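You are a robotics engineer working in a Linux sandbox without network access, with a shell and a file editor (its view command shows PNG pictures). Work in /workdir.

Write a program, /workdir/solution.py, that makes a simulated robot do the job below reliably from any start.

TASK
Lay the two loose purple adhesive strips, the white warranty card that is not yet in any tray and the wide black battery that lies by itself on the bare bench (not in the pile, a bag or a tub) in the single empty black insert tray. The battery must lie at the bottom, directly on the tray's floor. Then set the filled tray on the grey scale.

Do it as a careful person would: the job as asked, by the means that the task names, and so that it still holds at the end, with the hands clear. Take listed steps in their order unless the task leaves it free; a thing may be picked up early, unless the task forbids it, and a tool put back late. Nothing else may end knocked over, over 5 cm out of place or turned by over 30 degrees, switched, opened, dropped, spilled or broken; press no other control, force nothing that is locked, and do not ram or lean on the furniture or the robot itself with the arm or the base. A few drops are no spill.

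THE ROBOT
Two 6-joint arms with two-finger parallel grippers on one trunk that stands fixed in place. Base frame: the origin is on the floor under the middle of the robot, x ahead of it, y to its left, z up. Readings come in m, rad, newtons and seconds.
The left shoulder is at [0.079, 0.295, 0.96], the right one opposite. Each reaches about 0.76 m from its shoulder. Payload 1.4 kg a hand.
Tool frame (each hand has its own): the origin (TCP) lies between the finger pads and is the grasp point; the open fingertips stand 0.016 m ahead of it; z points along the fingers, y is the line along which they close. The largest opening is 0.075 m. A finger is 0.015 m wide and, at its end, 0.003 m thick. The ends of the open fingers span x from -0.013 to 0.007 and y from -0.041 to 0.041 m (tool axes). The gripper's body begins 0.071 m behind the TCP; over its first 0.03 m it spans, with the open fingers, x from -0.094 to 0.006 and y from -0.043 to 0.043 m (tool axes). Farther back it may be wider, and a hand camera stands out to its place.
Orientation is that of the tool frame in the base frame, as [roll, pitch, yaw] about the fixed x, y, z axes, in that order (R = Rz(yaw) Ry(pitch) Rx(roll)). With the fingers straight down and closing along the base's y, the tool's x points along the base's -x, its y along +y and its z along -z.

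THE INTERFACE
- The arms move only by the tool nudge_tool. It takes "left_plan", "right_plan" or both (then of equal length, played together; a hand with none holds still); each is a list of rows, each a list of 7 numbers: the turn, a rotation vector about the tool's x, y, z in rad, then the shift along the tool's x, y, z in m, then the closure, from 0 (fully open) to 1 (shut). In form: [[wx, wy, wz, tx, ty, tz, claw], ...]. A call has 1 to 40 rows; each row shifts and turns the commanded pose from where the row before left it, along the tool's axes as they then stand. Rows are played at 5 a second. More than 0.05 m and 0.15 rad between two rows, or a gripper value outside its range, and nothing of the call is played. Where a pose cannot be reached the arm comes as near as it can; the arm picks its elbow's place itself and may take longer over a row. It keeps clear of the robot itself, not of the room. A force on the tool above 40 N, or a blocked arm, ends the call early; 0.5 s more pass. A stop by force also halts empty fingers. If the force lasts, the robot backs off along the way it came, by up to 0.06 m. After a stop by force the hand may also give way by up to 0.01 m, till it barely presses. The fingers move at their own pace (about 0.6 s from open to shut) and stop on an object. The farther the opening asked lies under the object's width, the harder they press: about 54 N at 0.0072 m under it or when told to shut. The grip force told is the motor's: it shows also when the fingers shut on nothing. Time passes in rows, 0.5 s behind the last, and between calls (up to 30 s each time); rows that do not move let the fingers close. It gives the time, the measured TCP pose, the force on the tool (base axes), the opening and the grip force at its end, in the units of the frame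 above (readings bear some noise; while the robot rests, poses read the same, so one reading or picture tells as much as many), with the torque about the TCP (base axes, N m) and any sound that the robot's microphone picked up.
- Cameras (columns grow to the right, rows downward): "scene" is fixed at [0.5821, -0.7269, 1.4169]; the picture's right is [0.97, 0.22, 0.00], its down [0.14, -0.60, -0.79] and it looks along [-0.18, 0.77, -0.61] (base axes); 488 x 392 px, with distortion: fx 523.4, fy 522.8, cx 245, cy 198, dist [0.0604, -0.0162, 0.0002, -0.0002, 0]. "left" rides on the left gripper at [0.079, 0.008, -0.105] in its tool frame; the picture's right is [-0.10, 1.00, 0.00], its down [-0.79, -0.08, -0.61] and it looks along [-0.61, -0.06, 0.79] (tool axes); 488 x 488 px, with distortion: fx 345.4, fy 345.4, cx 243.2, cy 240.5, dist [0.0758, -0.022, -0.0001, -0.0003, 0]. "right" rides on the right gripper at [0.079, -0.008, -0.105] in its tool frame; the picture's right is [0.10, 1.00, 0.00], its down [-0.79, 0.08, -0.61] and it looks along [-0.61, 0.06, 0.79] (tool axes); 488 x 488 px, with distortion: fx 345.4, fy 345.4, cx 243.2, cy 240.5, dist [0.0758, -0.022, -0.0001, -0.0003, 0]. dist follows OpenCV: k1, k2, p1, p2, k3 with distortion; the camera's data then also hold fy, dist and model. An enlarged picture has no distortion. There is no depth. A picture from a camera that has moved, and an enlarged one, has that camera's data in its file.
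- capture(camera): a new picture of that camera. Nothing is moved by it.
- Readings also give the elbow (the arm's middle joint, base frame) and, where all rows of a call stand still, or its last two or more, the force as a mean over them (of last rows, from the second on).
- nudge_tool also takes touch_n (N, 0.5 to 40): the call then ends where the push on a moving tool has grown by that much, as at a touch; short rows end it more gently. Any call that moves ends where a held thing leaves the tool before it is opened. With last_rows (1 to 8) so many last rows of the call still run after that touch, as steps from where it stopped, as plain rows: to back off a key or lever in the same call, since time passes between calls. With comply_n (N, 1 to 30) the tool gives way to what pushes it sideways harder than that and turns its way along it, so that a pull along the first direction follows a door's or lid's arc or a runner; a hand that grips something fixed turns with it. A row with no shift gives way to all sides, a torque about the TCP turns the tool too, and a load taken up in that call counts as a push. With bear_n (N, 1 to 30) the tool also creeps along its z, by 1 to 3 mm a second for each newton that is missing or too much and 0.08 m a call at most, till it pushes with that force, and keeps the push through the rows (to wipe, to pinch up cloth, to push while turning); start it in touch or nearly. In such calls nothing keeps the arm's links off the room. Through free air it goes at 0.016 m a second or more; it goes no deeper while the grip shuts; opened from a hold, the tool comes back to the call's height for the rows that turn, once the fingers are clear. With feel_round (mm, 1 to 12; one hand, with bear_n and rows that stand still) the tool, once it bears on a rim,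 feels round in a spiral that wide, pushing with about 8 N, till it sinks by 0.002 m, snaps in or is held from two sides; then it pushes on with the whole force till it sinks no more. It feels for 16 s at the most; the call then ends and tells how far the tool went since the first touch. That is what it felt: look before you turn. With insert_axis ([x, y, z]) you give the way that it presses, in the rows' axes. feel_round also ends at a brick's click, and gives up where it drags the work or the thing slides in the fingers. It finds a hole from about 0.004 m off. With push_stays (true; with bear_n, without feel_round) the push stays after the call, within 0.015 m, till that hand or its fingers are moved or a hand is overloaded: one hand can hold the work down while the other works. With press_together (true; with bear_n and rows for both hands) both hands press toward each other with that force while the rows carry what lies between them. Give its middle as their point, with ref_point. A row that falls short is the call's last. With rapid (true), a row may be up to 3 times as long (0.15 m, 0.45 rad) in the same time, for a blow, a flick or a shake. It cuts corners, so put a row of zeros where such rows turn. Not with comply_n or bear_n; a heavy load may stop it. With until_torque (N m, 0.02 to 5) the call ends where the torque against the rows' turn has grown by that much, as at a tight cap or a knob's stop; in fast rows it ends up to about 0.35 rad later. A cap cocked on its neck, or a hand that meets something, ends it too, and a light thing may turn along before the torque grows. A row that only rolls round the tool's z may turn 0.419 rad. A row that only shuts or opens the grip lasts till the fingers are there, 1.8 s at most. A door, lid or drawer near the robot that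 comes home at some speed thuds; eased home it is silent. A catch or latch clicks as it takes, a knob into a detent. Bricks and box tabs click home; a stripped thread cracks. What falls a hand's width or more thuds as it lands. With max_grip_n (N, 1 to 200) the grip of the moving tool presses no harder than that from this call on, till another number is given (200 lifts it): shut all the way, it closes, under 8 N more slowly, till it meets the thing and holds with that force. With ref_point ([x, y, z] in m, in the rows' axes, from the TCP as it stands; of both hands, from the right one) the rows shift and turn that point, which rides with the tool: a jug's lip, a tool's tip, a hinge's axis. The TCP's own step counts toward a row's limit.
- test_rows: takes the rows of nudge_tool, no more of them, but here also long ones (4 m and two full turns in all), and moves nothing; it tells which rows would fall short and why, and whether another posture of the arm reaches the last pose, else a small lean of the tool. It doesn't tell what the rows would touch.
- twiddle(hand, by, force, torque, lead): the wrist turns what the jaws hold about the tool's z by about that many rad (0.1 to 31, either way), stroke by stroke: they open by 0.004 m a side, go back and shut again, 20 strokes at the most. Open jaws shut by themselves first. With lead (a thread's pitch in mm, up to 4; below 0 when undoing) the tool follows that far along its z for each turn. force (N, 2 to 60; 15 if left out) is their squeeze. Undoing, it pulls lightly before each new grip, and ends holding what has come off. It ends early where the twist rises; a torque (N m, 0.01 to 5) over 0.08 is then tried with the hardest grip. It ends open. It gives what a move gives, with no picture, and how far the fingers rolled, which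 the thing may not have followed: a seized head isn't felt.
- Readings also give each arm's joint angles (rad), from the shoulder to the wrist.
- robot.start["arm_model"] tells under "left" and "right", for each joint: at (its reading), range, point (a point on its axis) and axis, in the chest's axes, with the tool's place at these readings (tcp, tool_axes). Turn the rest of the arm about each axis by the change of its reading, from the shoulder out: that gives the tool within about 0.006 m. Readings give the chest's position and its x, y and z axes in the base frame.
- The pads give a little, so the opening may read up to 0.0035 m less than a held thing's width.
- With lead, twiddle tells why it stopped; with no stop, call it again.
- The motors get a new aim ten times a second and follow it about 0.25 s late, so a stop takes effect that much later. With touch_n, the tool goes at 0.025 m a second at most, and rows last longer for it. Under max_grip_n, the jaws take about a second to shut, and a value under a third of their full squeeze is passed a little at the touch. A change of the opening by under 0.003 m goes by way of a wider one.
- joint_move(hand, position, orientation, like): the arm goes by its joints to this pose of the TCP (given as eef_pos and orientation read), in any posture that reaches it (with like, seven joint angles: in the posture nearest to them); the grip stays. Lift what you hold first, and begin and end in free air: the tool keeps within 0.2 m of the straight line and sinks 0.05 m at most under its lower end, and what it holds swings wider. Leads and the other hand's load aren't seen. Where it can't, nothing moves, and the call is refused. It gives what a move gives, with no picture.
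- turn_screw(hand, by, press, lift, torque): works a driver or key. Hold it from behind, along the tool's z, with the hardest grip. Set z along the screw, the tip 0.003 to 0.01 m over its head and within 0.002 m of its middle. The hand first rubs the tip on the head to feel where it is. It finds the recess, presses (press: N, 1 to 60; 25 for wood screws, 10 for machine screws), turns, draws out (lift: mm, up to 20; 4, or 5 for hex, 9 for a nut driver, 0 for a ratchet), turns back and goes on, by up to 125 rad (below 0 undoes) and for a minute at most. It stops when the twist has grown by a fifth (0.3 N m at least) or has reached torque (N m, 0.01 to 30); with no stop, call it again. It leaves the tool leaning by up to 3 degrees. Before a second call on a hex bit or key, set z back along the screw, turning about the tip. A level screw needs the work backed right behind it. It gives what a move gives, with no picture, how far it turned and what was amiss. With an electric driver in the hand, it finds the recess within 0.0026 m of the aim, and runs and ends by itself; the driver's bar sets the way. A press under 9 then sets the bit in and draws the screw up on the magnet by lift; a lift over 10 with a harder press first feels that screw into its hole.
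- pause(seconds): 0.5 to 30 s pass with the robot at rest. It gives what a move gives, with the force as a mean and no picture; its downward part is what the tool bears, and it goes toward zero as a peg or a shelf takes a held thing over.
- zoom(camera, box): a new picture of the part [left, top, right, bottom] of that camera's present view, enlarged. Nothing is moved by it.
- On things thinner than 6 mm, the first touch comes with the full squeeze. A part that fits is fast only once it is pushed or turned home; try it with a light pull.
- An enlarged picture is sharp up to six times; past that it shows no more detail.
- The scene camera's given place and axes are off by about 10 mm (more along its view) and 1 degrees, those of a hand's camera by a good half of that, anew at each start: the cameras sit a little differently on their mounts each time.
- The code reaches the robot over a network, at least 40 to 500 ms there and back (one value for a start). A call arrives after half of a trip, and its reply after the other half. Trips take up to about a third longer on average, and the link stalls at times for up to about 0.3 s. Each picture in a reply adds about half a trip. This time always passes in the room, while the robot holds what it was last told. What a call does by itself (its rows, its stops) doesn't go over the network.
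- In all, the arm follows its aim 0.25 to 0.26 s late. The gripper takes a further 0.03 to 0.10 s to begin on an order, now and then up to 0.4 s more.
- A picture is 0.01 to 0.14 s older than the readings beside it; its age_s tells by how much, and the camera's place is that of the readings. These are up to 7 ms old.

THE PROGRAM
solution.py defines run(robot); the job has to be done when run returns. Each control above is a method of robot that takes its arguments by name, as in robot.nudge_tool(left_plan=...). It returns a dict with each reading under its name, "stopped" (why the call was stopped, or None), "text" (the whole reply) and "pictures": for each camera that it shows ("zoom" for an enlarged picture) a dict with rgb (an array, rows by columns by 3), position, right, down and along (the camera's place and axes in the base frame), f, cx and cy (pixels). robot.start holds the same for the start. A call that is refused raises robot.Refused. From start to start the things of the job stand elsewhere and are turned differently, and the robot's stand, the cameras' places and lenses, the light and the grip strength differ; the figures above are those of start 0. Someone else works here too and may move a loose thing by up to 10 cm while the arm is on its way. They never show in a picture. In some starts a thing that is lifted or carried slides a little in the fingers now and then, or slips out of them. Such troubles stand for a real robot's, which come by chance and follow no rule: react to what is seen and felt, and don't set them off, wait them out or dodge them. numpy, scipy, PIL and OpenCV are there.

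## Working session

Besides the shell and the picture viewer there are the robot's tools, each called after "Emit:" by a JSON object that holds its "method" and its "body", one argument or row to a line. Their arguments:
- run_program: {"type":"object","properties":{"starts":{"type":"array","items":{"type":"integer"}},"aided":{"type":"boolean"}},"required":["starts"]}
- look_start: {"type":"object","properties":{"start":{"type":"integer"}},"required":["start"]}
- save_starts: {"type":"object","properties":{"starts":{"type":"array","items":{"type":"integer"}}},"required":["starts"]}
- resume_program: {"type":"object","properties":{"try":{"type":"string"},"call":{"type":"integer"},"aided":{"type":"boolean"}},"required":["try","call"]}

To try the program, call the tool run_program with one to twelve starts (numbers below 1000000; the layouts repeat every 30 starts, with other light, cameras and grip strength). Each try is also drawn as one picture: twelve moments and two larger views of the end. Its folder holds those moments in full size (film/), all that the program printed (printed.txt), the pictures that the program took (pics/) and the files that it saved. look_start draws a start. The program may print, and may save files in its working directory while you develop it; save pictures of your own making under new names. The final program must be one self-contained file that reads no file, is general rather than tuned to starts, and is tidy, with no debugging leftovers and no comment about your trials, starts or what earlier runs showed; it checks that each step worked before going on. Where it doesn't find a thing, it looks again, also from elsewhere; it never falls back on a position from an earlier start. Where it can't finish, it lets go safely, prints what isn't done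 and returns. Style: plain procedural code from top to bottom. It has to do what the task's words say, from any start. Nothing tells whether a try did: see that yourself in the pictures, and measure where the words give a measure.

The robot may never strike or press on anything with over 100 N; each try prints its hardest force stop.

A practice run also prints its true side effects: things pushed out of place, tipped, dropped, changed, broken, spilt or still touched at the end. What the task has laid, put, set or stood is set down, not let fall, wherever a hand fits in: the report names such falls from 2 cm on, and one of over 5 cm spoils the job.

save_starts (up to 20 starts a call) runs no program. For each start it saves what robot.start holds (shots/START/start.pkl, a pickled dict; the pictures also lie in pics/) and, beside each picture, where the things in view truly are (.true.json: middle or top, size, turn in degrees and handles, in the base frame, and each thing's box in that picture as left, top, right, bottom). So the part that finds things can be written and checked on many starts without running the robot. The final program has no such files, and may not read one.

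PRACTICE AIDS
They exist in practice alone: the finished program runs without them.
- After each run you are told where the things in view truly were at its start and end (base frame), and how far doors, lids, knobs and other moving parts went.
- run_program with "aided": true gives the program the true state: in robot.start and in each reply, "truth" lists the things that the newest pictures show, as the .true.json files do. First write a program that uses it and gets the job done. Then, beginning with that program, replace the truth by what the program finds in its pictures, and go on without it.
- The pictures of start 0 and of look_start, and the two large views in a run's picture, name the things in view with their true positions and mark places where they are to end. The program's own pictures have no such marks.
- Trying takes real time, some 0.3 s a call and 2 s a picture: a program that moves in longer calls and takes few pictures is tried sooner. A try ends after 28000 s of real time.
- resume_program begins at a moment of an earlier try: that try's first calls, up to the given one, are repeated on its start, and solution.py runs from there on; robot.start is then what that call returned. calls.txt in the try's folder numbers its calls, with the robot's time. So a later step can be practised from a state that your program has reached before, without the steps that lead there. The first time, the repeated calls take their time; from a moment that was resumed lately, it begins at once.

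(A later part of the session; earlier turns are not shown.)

```bash
cd /workdir && ls && wc -l src/* && cat build.sh && cat src/a_head.py src/b_vision.py
```

```text
__pycache__
build.sh
dev
pics
runs
shots
solution.py
src
start0
tools
view
   97 src/a_head.py
  251 src/b_vision.py
  184 src/c_arm.py
  170 src/d_look.py
  196 src/e_fill.py
  165 src/f_weigh.py
    7 src/g_run.py
   63 src/z_dev.py
 1133 total
#!/bin/bash
# usage: build.sh [dev file]
cd /workdir
if [ -n "$1" ]; then cat src/[a-f]_*.py $1 src/z_dev.py > solution.py; else cat src/[a-g]_*.py src/z_dev.py > solution.py; fi
python -m py_compile solution.py
"""Fill the empty insert tray (battery, warranty card, two strips) and set it on the scale."""
import cv2
import numpy as np
from scipy.optimize import least_squares
from scipy.spatial.transform import Rotation

BENCH = 0.76
UP = np.array([0.0, 0.0, 1.0])

# Of each thing: length, width, height of its top, height of its lower edge, corner radius.
SHAPE = {
    "tray": (0.187, 0.100, 0.013, 0.0, 0.012),
    "scale": (0.170, 0.160, 0.018, 0.013, 0.024),
    "battery": (0.098, 0.056, 0.004, 0.0, 0.005),
    "card": (0.072, 0.064, 0.0, 0.0, 0.004),
    "strip": (0.056, 0.030, 0.0, 0.0, 0.004),
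}
FLOOR = (0.166, 0.083)  # the inside of the tray
FLANGE = 0.002  # by which the tray's foot stands out beyond its walls
BUTTON = np.array([0.063, 0.0514, 0.018])  # the scale's tare button, in the scale's frame

# How well a patch of a picture must match a thing to count as one.
LEAST = {"tray": 0.72, "scale": 0.6, "battery": 0.75, "card": 0.65, "strip": 0.5}

# The point between the fingertips, in the tool frame. All poses below are of this point.
TIP = np.array([0.003, 0.0, 0.016])
WIDE = 0.075

# The openings at which the fingers hold and free each thing, and how far it then stands out
# ahead of the fingertips and above them.
PINCH = {"battery": 0.045, "card": 0.046, "strip": 0.045}
RELEASE = {"battery": 0.064, "card": 0.069, "strip": 0.063}
HELD = {"battery": (0.053, 0.003), "card": (0.044, 0.02), "strip": (0.023, 0.02)}
CARRY = 0.035

# The tray is carried by an end wall: how far that is from its middle, the opening with which
# the fingers straddle it, and how high it is lifted.
WALL = 0.087
STRADDLE = 0.028
LIFT = 0.044

state = {}


class Unfinished(Exception):
    """The job cannot be taken further."""


# ---------------------------------------------------------------- geometry

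def turn(vector):
    return cv2.Rodrigues(np.asarray(vector, float))[0]


def turn_between(a, b):
    """The rotation vector, in the axes of a, that takes a to b."""
    return Rotation.from_matrix(a.T @ b).as_rotvec()


def along(angle):
    return np.array([np.cos(angle), np.sin(angle), 0.0])


def wrapped(angle, period=2 * np.pi):
    return (angle + period / 2) % period - period / 2


def at_height(point, height):
    return np.array([point[0], point[1], BENCH + height])


def attitude(heading, tilt):
    """Fingers down and closing level, leaning by tilt toward heading."""
    return turn(heading * UP) @ turn([0, -tilt, 0]) @ np.diag([-1.0, 1.0, -1.0])


def local(thing, points):
    """Points in the frame of a thing, whose x runs along its length."""
    return (points - thing["at"]) @ turn(thing["yaw"] * UP)


def placed(thing, points):
    """Points of a thing's own frame in the base frame."""
    return thing["at"] + np.asarray(points) @ turn(thing["yaw"] * UP).T


def box(thing, half_length, half_width, low, high):
    """The corners of a box round the middle of a thing."""
    return placed(thing, [[x, y, z] for x in (-half_length, half_length) for y in (-half_width, half_width)
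                          for z in (low, high)])


def outside(thing, points):
    """How far points lie outside the outline of a thing, seen from above."""
    return (np.abs(local(thing, points)[..., :2]) - np.array(SHAPE[thing["kind"]][:2]) / 2).max(-1)


# ---------------------------------------------------------------- pictures

def greenness(rgb):
    return (rgb[..., 1] - np.maximum(rgb[..., 0], rgb[..., 2])) / (rgb[..., 1] + 20)


def ramp(value, low, high):
    return np.clip((value - low) / (high - low), 0, 1)


def view_of(picture):
    """A picture with its camera, and how much each pixel looks like the bench or a thing."""
    rgb = picture["rgb"].astype(np.float32)
    soft = cv2.GaussianBlur(rgb, (0, 0), 0.8)
    green = ramp(greenness(soft), 0.06, 0.17)
    level = np.median(soft[..., 1][green > 0.9]) if (green > 0.9).sum() > 500 else 85.0
    low, high = soft.min(-1), soft.max(-1)
    violet = (np.minimum(soft[..., 0], soft[..., 2]) - soft[..., 1]) / (soft[..., 1] + 20)
    purple = ramp(violet, 0.04, 0.12)
    white = ramp(cv2.dilate(low, np.ones((3, 3))) / level, 1.2, 1.5) * ramp(low / (high + 1), 0.55, 0.7)
    vivid = (1 - green) * (1 - purple) * ramp(high - low, 60, 90)
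    plain = (1 - green) * (1 - purple) - vivid
    return {
        "rgb": rgb,
        "eye": np.array(picture["position"], float),
        "axes": np.array([picture["right"], picture["down"], picture["along"]], float).T,
        "focal": np.array([picture["f"], picture.get("fy", picture["f"])]),
        "centre": np.array([picture["cx"], picture["cy"]]),
        "bend": picture.get("dist", (0, 0))[:2],
        "free": np.ones(green.shape, np.float32),
        "green": green,
        "purple": purple,
        "vivid": vivid,
        "tray": 1 - green - vivid,
        "battery": plain * (1 - 0.2 * white),
        "scale": plain * ramp(low / (high + 1), 0.55, 0.7) * ramp(high / level, 0.7, 1.0),
        "card": white * (1 - purple),
        "strip": np.maximum(purple, white),
    }


def bulge(view, flat):
    square = np.minimum((flat ** 2).sum(-1, keepdims=True), 2.0)
    return 1 + view["bend"][0] * square + view["bend"][1] * square ** 2


def project(view, points):
    seen = (points - view["eye"]) @ view["axes"]
    flat = seen[..., :2] / np.maximum(seen[..., 2:], 1e-4)
    return flat * bulge(view, flat) * view["focal"] + view["centre"]


def ray(view, pixel):
    flat = bent = (pixel - view["centre"]) / view["focal"]
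    for _ in range(5):
        flat = bent / bulge(view, flat)
    return view["axes"] @ np.r_[flat, 1.0]


def sample(image, pixels):
    """The image at a 2-D array of pixel places; zero beyond its border."""
    pixels = np.clip(pixels, -9, 9999).astype(np.float32)
    return cv2.remap(image.astype(np.float32), pixels[..., 0], pixels[..., 1], cv2.INTER_LINEAR)


def hide(view, corners):
    """Marks the part of a view that a convex body covers."""
    pixels = project(view, corners).clip(-3000, 3000).astype(np.int32)
    hull = cv2.convexHull(pixels)
    cv2.fillConvexPoly(view["free"], hull, 0)
    cv2.polylines(view["free"], [hull], True, 0, 9)


def grid(centre, yaw, half_length, half_width, step):
    x, y = np.meshgrid(np.arange(-half_length, half_length + step / 2, step),
                       np.arange(-half_width, half_width + step / 2, step), indexing="ij")
    return centre + x[..., None] * along(yaw) + y[..., None] * along(yaw + np.pi / 2)


def share(view, colour, points):
    """The share of the visible points that show a colour, and the share that is visible."""
    pixels = project(view, points)
    free = sample(view["free"], pixels)
    return (sample(view[colour], pixels) * free).sum() / (free.sum() + 1e-6), free.mean()


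# ---------------------------------------------------------------- finding things

def candidates(view, kind, centre, radius, least):
    """Rectangles of a thing's size and colour with green bench round them, best first.
    Less of it need be in view where it lies as it was last seen."""
    length, width, height, under, _ = SHAPE[kind]
    step = 0.002 if length < 0.1 else 0.003
    half = round((radius + length / 2 + 0.012) / step)
    points = grid(at_height(centre, (height + under) / 2), 0, half * step, half * step, step)
    pixels = project(view, points)
    reach = points - view["eye"]
    free = sample(view["free"], pixels) * (-reach[..., 2] > 0.4 * np.linalg.norm(reach, axis=-1))
    layers = np.dstack([sample(view[kind], pixels) * free, sample(view["green"], pixels) * free, free])

    def total(image, margin):
        size = [int((side + 2 * margin) / step / 2) * 2 + 1 for side in (width, length)]
        return cv2.boxFilter(image, -1, size, normalize=False, borderType=cv2.BORDER_CONSTANT), size[0] * size[1]

    known = [(thing["yaw"], ramp(np.linalg.norm(points[..., :2] - thing["at"][:2], axis=-1), 0.035, 0))
             for thing in state["seen"] if thing["kind"] == kind][:3]
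    best = np.zeros(free.shape, np.float32)
    best_yaw = np.zeros(free.shape, np.float32)
    slack = 0.002 + length / 60
    for degrees in range(0, 180, 4):
        matrix = cv2.getRotationMatrix2D((half, half), -degrees, 1)
        turned = cv2.warpAffine(layers.astype(np.float32), matrix, free.shape)
        inner = total(turned, -slack / 2)[0]
        (near, near_area), (far, far_area) = total(turned, slack), total(turned, slack + 0.006)
        ring = far - near
        both = np.dstack([inner[..., 0] / (inner[..., 2] + 3) * ring[..., 1] / (ring[..., 2] + 1),
                          ring[..., 2] / (far_area - near_area)])
        score, visible = cv2.split(cv2.warpAffine(both, matrix, free.shape, flags=cv2.WARP_INVERSE_MAP | cv2.INTER_LINEAR))
        expected = np.zeros(free.shape)
        for yaw, nearness in known:
            if abs(wrapped(np.radians(degrees) - yaw, np.pi)) < 0.2:
                expected = np.maximum(expected, nearness)
        score *= ramp(visible + 0.25 * (expected > 0), 0.4, 0.55) * (0.9 + 0.1 * visible) * (1 + 0.1 * expected)
        best_yaw[score > best] = np.radians(degrees)
        best = np.maximum(best, score)
    best[np.linalg.norm(points[..., :2] - centre[:2], axis=-1) > radius] = 0
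    found = []
    while best.max() > least and len(found) < 3:
        index = np.unravel_index(best.argmax(), best.shape)
        thing = {"kind": kind, "at": at_height(points[index], 0), "yaw": float(best_yaw[index]),
                 "score": float(best[index])}
        found.append(thing)
        best[outside(thing, points) < width / 4] = 0
    return found


def silhouette(thing, eye):
    """Points on the straight sides of a thing's outline as seen from eye, and their normals."""
    length, width, height, under, corner = SHAPE[thing["kind"]]
    inset = FLANGE if thing["kind"] == "tray" else 0
    eye = local(thing, eye)
    points, normals = [], []
    for side in range(4):
        normal, tangent = along(side * np.pi / 2), along((side + 1) * np.pi / 2)
        out, span = (width / 2, length / 2) if side % 2 else (length / 2, width / 2)
        upper = (out - inset - eye @ normal) / (eye[2] - height) > (out - eye @ normal) / (eye[2] - under)
        middle = normal * (out - inset) + height * UP if upper else normal * out + under * UP
        for offset in np.linspace(corner - span, span - corner, int(np.clip(span / 0.002, 8, 25))):
            points.append(middle + offset * tangent)
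            normals.append(normal)
    return np.array(points), np.array(normals)


def edges(view, thing, model, reach):
    """Searches across a thing's outline for the place where its colour ends. Gives for each
    point whether that was found, whether it is in view, its pixel and the way across."""
    points, normals = model
    pixels = project(view, placed(thing, points))
    tangent = project(view, placed(thing, points + 1e-3 * np.cross(normals, UP))) - pixels
    across = tangent[:, ::-1] * [1, -1] / (np.linalg.norm(tangent, axis=1, keepdims=True) + 1e-9)
    across *= np.sign(((project(view, placed(thing, points + 1e-3 * normals)) - pixels) * across).sum(1))[:, None]
    steps = np.arange(-reach - 4, reach + 4.1, 0.5)
    lines = pixels[:, None] + steps[:, None] * across[:, None]
    window = np.lib.stride_tricks.sliding_window_view
    alike = window(sample(view[thing["kind"]], lines), 17, axis=1)
    free = window(sample(view["free"], lines), 17, axis=1).min(-1) > 0.99
    fall = (alike[..., :7].mean(-1) - alike[..., 10:].mean(-1)) * free
    best = (fall - 0.3 * np.abs(steps[8:-8]) / reach).argmax(1)
    rows = np.arange(len(points))
    piece = window(sample(view["rgb"], lines), 17, axis=1)[rows, best]
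    inner, change = piece[..., :3].mean(-1), piece[..., -3:].mean(-1) - piece[..., :3].mean(-1)
    mix = np.einsum("nck,nc->nk", piece - inner[..., None], change) / ((change ** 2).sum(1)[:, None] + 1e-6)
    offset = steps[best + 8] + 0.5 * (8.5 - mix.clip(0, 1).sum(1))
    return fall[rows, best] > 0.45, free[:, free.shape[1] // 2], pixels + offset[:, None] * across, across


def leaned(view, pivot, change):
    """The view after its camera is tipped about pivot and raised."""
    tip = turn([change[0], change[1], 0])
    return dict(view, eye=pivot + tip @ (view["eye"] - pivot) + change[2] * UP, axes=tip @ view["axes"])


def fit(view, pivot, things):
    """Fits the outlines of things, and with them the camera's lean and height over the bench."""
    first = np.r_[0, 0, 0, np.ravel([[*thing["at"][:2], thing["yaw"]] for thing in things])]
    spread = np.r_[0.03, 0.03, 0.005, [0.01, 0.01, 0.2] * len(things)]
    models = [silhouette(thing, view["eye"]) for thing in things]

    def moved(x):
        return [dict(thing, at=at_height(own, 0), yaw=own[2]) for thing, own in zip(things, x[3:].reshape(-1, 3))]

    def gaps(x):
        camera = leaned(view, pivot, x)
        return [((project(camera, placed(thing, model[0])) - pixels) * across).sum(1) * found
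                for thing, model, (found, _, pixels, across) in zip(moved(x), models, seen)]

    def misfit(x):
        soft = max(1.0, reach / 4)
        return np.r_[soft * np.arcsinh(np.concatenate(gaps(x)) / soft), (x - first) / spread]

    x = first
    for reach in (45, 18, 9, 5, 3):
        seen = [edges(leaned(view, pivot, x), thing, model, min(reach, round(250 * SHAPE[thing["kind"]][0])))
                for thing, model in zip(moved(x), models)]
        x = least_squares(misfit, x, x_scale=spread, max_nfev=20).x
    fitted = moved(x)
    for thing, gap, (found, shown, _, _) in zip(fitted, gaps(x), seen):
        thing["match"] = (found & shown & (np.abs(gap) < 1.5)).sum() / max(shown.sum(), 12)
        thing["shown"] = shown.mean()
    return x[:3], fitted


def face_front(view, pivot, scale):
    """Turns a sighting of the scale by quarter turns till its dark digits and button are in front."""
    change, (fitted,) = fit(view, pivot, [scale])

    def darkness(quarters):
        turned = dict(fitted, yaw=fitted["yaw"] + quarters * np.pi / 2)
        front = grid(placed(turned, [0.059, 0.02, BUTTON[2]]), turned["yaw"], 0.014, 0.042, 0.001)
        pixels = project(leaned(view, pivot, change), front)
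        light = sample(view["rgb"][..., 1], pixels)
        free = sample(view["free"], pixels) > 0.99
        return ((light < 0.7 * np.percentile(light, 75)) * free * (1 - sample(view["green"], pixels))).mean()

    second, best = sorted((darkness(quarters), quarters) for quarters in range(4))[-2:]
    return dict(scale, yaw=scale["yaw"] + best[1] * np.pi / 2, faced=best[0] > 0.02 + 1.5 * second[0])


def fine_print(view, thing, half_length, half_width, height):
    """What is printed round the middle of a thing, as if seen from straight above, by millimetres."""
    pixels = project(view, grid(at_height(thing["at"], height), thing["yaw"], half_length, half_width, 0.001))
    free = sample(view["free"], pixels)
    light = np.log(sample(view["rgb"][..., 1], pixels) + 30) * free
    sharp, dull = (cv2.GaussianBlur(light, (0, 0), s) / (cv2.GaussianBlur(free, (0, 0), s) + 1e-3) for s in (0.7, 2))
    return np.tanh(20 * (sharp - dull) * free)


def recognise(view, tray, thing, height=0.006):
    """The place in or by the tray that is most like the print on a thing."""
    whole = fine_print(view, tray, 0.16, 0.16, height)
    grain = np.random.default_rng(0).normal(0, 0.2, whole.shape).astype(np.float32)
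    sightings = []
    for degrees in range(0, 360, 2):
        turned = cv2.warpAffine(whole, cv2.getRotationMatrix2D((160, 160), -degrees, 1), whole.shape)
        _, score, _, corner = cv2.minMaxLoc(cv2.matchTemplate(turned + grain, thing["print"], cv2.TM_CCOEFF_NORMED))
        frame = dict(tray, yaw=tray["yaw"] + np.radians(degrees))
        middle = (corner[::-1] + np.array(thing["print"].shape) // 2 - 160) / 1000
        sightings.append(dict(thing, at=placed(frame, [*middle, 0]), yaw=frame["yaw"], score=score))
    return max(sightings, key=lambda sighting: sighting["score"])
```

```bash
cd /workdir && cat src/c_arm.py src/d_look.py
```

```text
# ---------------------------------------------------------------- arms

def foot(hand):
    return np.array([0.06, 0.3 if hand == "left" else -0.3, 0.96])


def bearing(hand, point):
    offset = point - foot(hand)
    return np.arctan2(offset[1], offset[0])


def joints_for(hand, tip, axes):
    """The six joint angles for a pose, and how far they stay from their limits."""
    upper, fore, wrist = 0.264, 0.2522, 0.074
    reach = tip - axes @ (TIP + [0.0438, 0, 0.1664]) - foot(hand)
    yaw = np.arctan2(reach[1], reach[0])
    rest = turn(-yaw * UP) @ axes @ turn([0, -np.pi / 2, 0])
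    pitch = np.arctan2(-rest[2, 0], rest[0, 0])
    side = np.arcsin(np.clip(rest[1, 0], -1, 1))
    roll = np.arctan2(-rest[1, 2], rest[1, 1])
    out = np.hypot(reach[0], reach[1]) - 0.02 - wrist * np.cos(pitch)
    down = -reach[2] - wrist * np.sin(pitch)
    elbow = np.arccos(np.clip((out ** 2 + down ** 2 - upper ** 2 - fore ** 2) / (2 * upper * fore), -1, 1))
    shoulder = np.arctan2(down, out) - np.arctan2(fore * np.sin(elbow), upper + fore * np.cos(elbow))
    bend = pitch - shoulder - elbow
    margin = min(elbow - 0.3, 2.7 - elbow, 1.536 - abs(bend - 0.24), 1.4 - abs(side), 2.05 - abs(roll))
    return np.array([yaw, shoulder, elbow, bend, side, roll]), margin


def reachable(hand, spot, heading, tilt, top=0.04):
    """Whether the hand can work at spot and above it, with some room for corrections."""
    axes = attitude(heading, tilt)
    ahead = 0.008 * along(bearing(hand, spot))
    return all(joints_for(hand, *as_read(hand, spot + ahead + rise * UP, axes))[1] > 0.08 for rise in (-0.02, top))


def reading(hand, name):
    return np.array(state["reply"][f"{hand}_{name}"])


def read_pose(hand):
    axes = Rotation.from_euler("xyz", reading(hand, "orientation")).as_matrix()
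    return reading(hand, "eef_pos") + axes @ TIP, axes


def error(hand, tip):
    """How much higher the hand truly is than it reads, and how it leans, as its camera has
    last measured. The lean is kept in axes that turn with the arm."""
    *lean, height = turn(bearing(hand, tip) * UP) @ state[hand]["error"]
    return height * UP, turn([*lean, 0])


def pose(hand):
    tip, axes = read_pose(hand)
    shift, lean = error(hand, tip)
    return tip + shift, lean @ axes


def as_read(hand, tip, axes):
    shift, lean = error(hand, tip)
    return tip - shift, lean.T @ axes


def send(hand, rows, **options):
    state["reply"] = state["robot"].nudge_tool(**{hand + "_plan": np.array(rows).tolist()}, **options)
    return state["reply"]["stopped"]


def claw(opening):
    return float(np.clip(1 - opening / WIDE, 0, 1))


def follow(hand, path, **options):
    """Moves by the steps of a path of poses. The steps add to the last command, so that
    a path from the measured pose also makes up for what the soft joints trail behind."""
    frames = [(tip - axes @ TIP, axes) for tip, axes in (as_read(hand, *step) for step in path)]
    rows = [[*turn_between(a, b), *(a.T @ (q - p)), claw(state[hand]["opening"])]
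            for (p, a), (q, b) in zip(frames, frames[1:] + frames[-1:])]
    rows.append(rows[-1])
    for first in range(0, len(rows), 40):
        stopped = send(hand, rows[first:first + 40], **options)
        if stopped:
            return stopped
    return None


def heading_of(hand, tip, axes):
    """The heading of a pose, counted from the arm's direction as the wrist turns."""
    ahead = bearing(hand, tip)
    return ahead + wrapped(np.arctan2(-axes[0, 1], axes[1, 1]) - ahead)


def straight(hand, start, end, step):
    """Poses along a straight way, closer together where the joints have to turn fast."""
    (p, a), (q, b) = start, end
    swing = heading_of(hand, q, b) - heading_of(hand, p, a)
    rest = turn_between(turn(swing * UP) @ a, b)

    def between(s):
        return p + s * (q - p), turn(s * swing * UP) @ a @ turn(s * rest)

    fine = np.linspace(0, 1, 31)
    joints = [joints_for(hand, *as_read(hand, *between(s)))[0][:4] for s in fine]
    even = max(np.linalg.norm(q - p) / step, (abs(swing) + np.linalg.norm(rest)) / min(0.12, 5 * step), 0.1)
    rows = np.r_[0, np.cumsum(np.maximum(np.abs(np.diff(joints, axis=0)).max(1) / (4.5 * step), even / 30))]
    return [between(s) for s in np.interp(np.linspace(0, rows[-1], int(rows[-1]) + 2), rows, fine)]


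def go(hand, tip, axes, within=0.003, step=0.02):
    """Goes straight to a pose and corrects what is left. Tells whether it got there."""
    for _ in range(5):
        stopped = follow(hand, straight(hand, pose(hand), (tip, axes), step))
        now, held = pose(hand)
        miss = np.linalg.norm(now - tip) + 0.05 * np.linalg.norm(turn_between(held, axes))
        if miss < within or stopped and "held thing" not in stopped:
            break
    return miss < within + 0.004


def rise(hand, height, step=0.01):
    """Goes straight up to a height over the bench, if the fingertips are under it."""
    tip, axes = pose(hand)
    if tip[2] < BENCH + height - 0.004:
        go(hand, at_height(tip, height), axes, 0.008, step)


def grip(hand, opening, step=WIDE):
    """Brings the fingers to an opening, by steps of the given size."""
    state[hand]["opening"] = opening
    for _ in range(3):
        now = float(reading(hand, "opening"))
        widths = np.linspace(now, opening, int(abs(opening - now) / step) + 2)[1:]
        if not send(hand, [[0] * 6 + [claw(width)] for width in (*widths, opening)]):
            break


def yielding(hand, force):
    """The shift and turn that the command needs for the soft joints to press down with force."""
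    tip, axes = read_pose(hand)
    angles = joints_for(hand, tip, axes)[0]
    steps = [(tip + 1e-5 * d[:3], turn(1e-5 * d[3:]) @ axes) for d in np.eye(6)]
    jacobian = np.linalg.pinv(np.array([joints_for(hand, *p)[0] - angles for p in steps]).T / 1e-5, 1e-3)
    change = jacobian @ (-force * jacobian[2] / [130, 130, 130, 60, 20, 20])
    return change[:3], change[3:]


def bear(hand, force, roll=np.zeros(3)):
    """Adds to the force with which the fingertips press down, and may roll them as well."""
    shift, twist = yielding(hand, force)
    tip, axes = pose(hand)
    follow(hand, [(tip + s * shift, turn(s * (twist + roll)) @ axes) for s in np.linspace(0, 1, 4)])


def pressure(hand):
    return float(reading(hand, "contact_force")[2])


def press_evenly(hand, force, heading):
    """Presses the open fingertips on the bench and rolls till both bear alike."""
    step, last = np.radians(1.0), 0
    for _ in range(12):
        now = pressure(hand)
        uneven = along(heading) @ reading(hand, "moment") / now / 0.039 if now > 0.6 * force else 0
        if now > force - 1.5 and abs(uneven) < 0.4:
            break
        if uneven * last < 0:
            step *= 0.6
        last = uneven or last
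        bear(hand, np.clip(force - now, -3, 6), along(heading) * step * np.clip(uneven, -1, 1))


def touch_down(hand, force):
    """Lowers what the hand holds till it rests."""
    for _ in range(12):
        if pressure(hand) > force:
            return
        bear(hand, 3)


def ease_off(hand):
    if pressure(hand) > 2:
        bear(hand, -pressure(hand))


# ---------------------------------------------------------------- looking

def hand_view(hand, with_load=True):
    """A new picture from the hand's camera, with the gripper's own outline marked."""
    view = view_of(state["robot"].capture(camera=hand)["pictures"][hand])
    if state[hand]["mount"] is None:
        return view
    tip, axes = pose(hand)
    view["eye"], view["axes"] = tip + axes @ state[hand]["mount"][0], axes @ state[hand]["mount"][1]
    half = float(reading(hand, "opening")) / 2
    finger = np.array([[0.001, 0, 0], [0.001, 0.003, 0], [-0.008, 0, 0], [-0.008, 0.003, 0],
                       [-0.045, -0.004, -0.075], [0.003, 0, -0.07], [0.003, 0.026, -0.06], [-0.04, 0.03, -0.075]])
    for side in (-1, 1):
        hide(view, tip + (finger + [0, half, 0]) * [1, side, 1] @ axes.T)
    body = [[x, y, z] for x in (-0.1, 0.003) for y in (-0.07, 0.07) for z in (-0.077, -0.11)]
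    hide(view, tip + np.array(body) @ axes.T)
    if with_load and state[hand]["holding"]:
        hide(view, tip + state[hand]["bulk"] @ axes.T)
    return view


def fingertip(excess, pixel):
    """The point of the dark wedge near pixel, in an image of how green each pixel has been."""
    left, top = int(pixel[0]) - 50, int(pixel[1]) - 45
    patch = cv2.resize(excess[top:top + 110, left:left + 100], None, fx=4, fy=4)
    finger, bench = np.percentile(patch[-40:], 15), np.median(patch[:80])
    dark = cv2.morphologyEx((patch < finger + 0.42 * (bench - finger)).astype(np.uint8),
                            cv2.MORPH_OPEN, np.ones((5, 5)))
    count, labels = cv2.connectedComponents(dark)
    if bench - finger < 14 or count < 2:
        return None
    rows, columns = np.nonzero(labels == np.bincount(labels[-1], minlength=count)[1:].argmax() + 1)
    point = rows.min()
    if not 20 < point < 380 or np.ptp(columns[rows < point + 16]) > 60 or np.ptp(columns[rows < point + 60]) > 120:
        return None
    return np.array([left + columns[rows < point + 12].mean() / 4 - 0.4, top + point / 4 - 0.5])


def learn_mount(hand, views):
    """Works out where the camera sits on the hand from where it sees the open fingertips."""
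    tip, axes = read_pose(hand)
    view = views[-1]
    excess = np.max([cv2.GaussianBlur(v["rgb"][..., 1] - v["rgb"][..., ::2].max(-1), (0, 0), 0.9) for v in views], 0)
    nominal = np.array([[0, -0.039, 0], [0, 0.039, 0]])
    pixels = [fingertip(excess, pixel) for pixel in project(view, tip + nominal @ axes.T)]
    if pixels[0] is None or pixels[1] is None:
        return
    rays = np.array([ray(view, pixel) for pixel in pixels]) @ axes
    eye = axes.T @ (view["eye"] - tip)
    middle = rays.mean(0)
    x = least_squares(lambda x: (eye + rays * x[4:, None] - x[:3] - nominal @ turn(x[3] * middle).T).ravel(),
                      [0, 0, 0, 0, 0.14, 0.14]).x
    if np.linalg.norm(x[:3]) < 0.025 and abs(x[3]) < 0.06:
        back = turn(-x[3] * middle)
        state[hand]["mount"] = back @ (eye - x[:3]), back @ axes.T @ view["axes"]


def same(a, b):
    return a["kind"] == b["kind"] and np.linalg.norm(a["at"] - b["at"]) < 0.025


def forget(thing):
    state["seen"] = [other for other in state["seen"] if not same(thing, other)]


def remember(thing):
    forget(thing)
    state["seen"].insert(0, thing)


def credible(thing, change):
    """An outline must match the better, the more the hand has to lean for it. A thing that is
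    only partly in view counts only where it has been seen before."""
    if thing["match"] < np.clip(0.45 + 3 * np.linalg.norm(change[:2]), 0.55, 0.88):
        return False
    known = any(same(thing, other) for other in state["seen"])
    return known or thing["match"] > 0.7 and thing["match"] * thing["shown"] > 0.55


def look(hand, expected=(), hidden=None):
    """Finds the things that lie on the bench in the hand camera's view, and measures the
    hand's error by them. Returns the corrected view and the things."""
    view = hand_view(hand)
    if hidden is not None:
        hide(view, hidden)
    tip = pose(hand)[0]
    radius = 0.08 + tip[2] - BENCH
    found = [face_front(view, tip, thing) if kind == "scale" else thing for kind in SHAPE
             for thing in candidates(view, kind, tip, radius + SHAPE[kind][0] / 2, LEAST[kind])]
    pool = [*expected, *sorted(found, key=lambda thing: -thing["score"])]
    while pool:
        things = []
        for thing in pool:
            if all(outside(other, thing["at"]) > 0 and outside(thing, other["at"]) > 0 for other in things):
                things.append(thing)
        change, fitted = fit(view, tip, things)
        doubtful = [k for k, thing in enumerate(fitted) if not credible(thing, change)]
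        if not doubtful:
            state[hand]["error"] = state[hand]["error"] + turn(-bearing(hand, tip) * UP) @ change
            state[hand]["errors"].append(state[hand]["error"])
            for thing in fitted:
                remember(thing)
            return leaned(view, tip, change), fitted
        worst = things[min(doubtful, key=lambda k: fitted[k]["match"] * fitted[k]["shown"])]
        pool = [thing for thing in pool if thing is not worst]
    return view, []


def overlook(hand, place, swivel=0.0):
    """Holds the hand's camera high over a place on the bench."""
    rise(hand, 0.05, 0.02)
    state[hand]["error"] = np.median(state[hand]["errors"], axis=0)
    ahead = bearing(hand, place)
    distance = np.linalg.norm((place - foot(hand))[:2])
    radius = np.clip(distance - 0.04, 0.27, 0.46)
    tip = at_height(foot(hand) + radius * along(ahead), 0.15)
    wanted = np.clip(np.arctan2(distance - radius + 0.076, 0.27) - 0.42, 0, 0.5)
    for tilt in np.arange(wanted, 0.7, 0.05):
        if joints_for(hand, *as_read(hand, tip, attitude(ahead + swivel, tilt)))[1] > 0.2:
            break
    go(hand, tip, attitude(ahead + swivel, tilt), 0.025, 0.035)


def scene_sightings(picture, kind):
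    return candidates(view_of(picture), kind, np.array([0.45, 0, 0]), 0.45, LEAST[kind])


def places_to_look(hand, kind):
    """Where a thing has been seen, then where the scene camera shows one, then all round."""
    yield from [thing["at"] for thing in state["seen"] if thing["kind"] == kind][:3]
    for picture in (state["robot"].start["pictures"]["scene"], None):
        picture = picture or state["robot"].capture(camera="scene")["pictures"]["scene"]
        yield from [thing["at"] for thing in scene_sightings(picture, kind)]
    inward = -1 if hand == "left" else 1
    for radius, degrees in ((0.35, 35), (0.48, 25), (0.48, 45), (0.6, 30), (0.6, 5), (0.45, 5), (0.35, 60)):
        yield foot(hand) + radius * along(inward * np.radians(degrees))


def get_ready(hand):
    """Opens a hand and turns it over the bench till its camera has seen both fingertips."""
    grip(hand, WIDE)
    views = []
    for place in places_to_look(hand, "tray"):
        for swivel in (0.4, 0.0):
            overlook(hand, place, swivel)
            views.append(hand_view(hand))
        learn_mount(hand, views)
        if state[hand]["mount"] is not None:
            return
    raise Unfinished(f"the {hand} camera does not show the fingertips")


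def find(hand, kind):
    """Looks from one place after another till a thing of this kind is seen well. A full hand
    looks from either side, past what it holds."""
    for place in places_to_look(hand, kind):
        for side in (0.11, -0.11) if state[hand]["holding"] else (0, 0):
            overlook(hand, place + side * along(bearing(hand, place) + np.pi / 2))
            view, things = look(hand)
            thing = max((thing for thing in things if thing["kind"] == kind),
                        key=lambda thing: thing["shown"] * thing["score"], default=None)
            if thing and thing["shown"] > 0.5 and thing.get("faced", True):
                return view, thing
            if thing:
                place = thing["at"]
            elif not side:
                break
    return None, None
```

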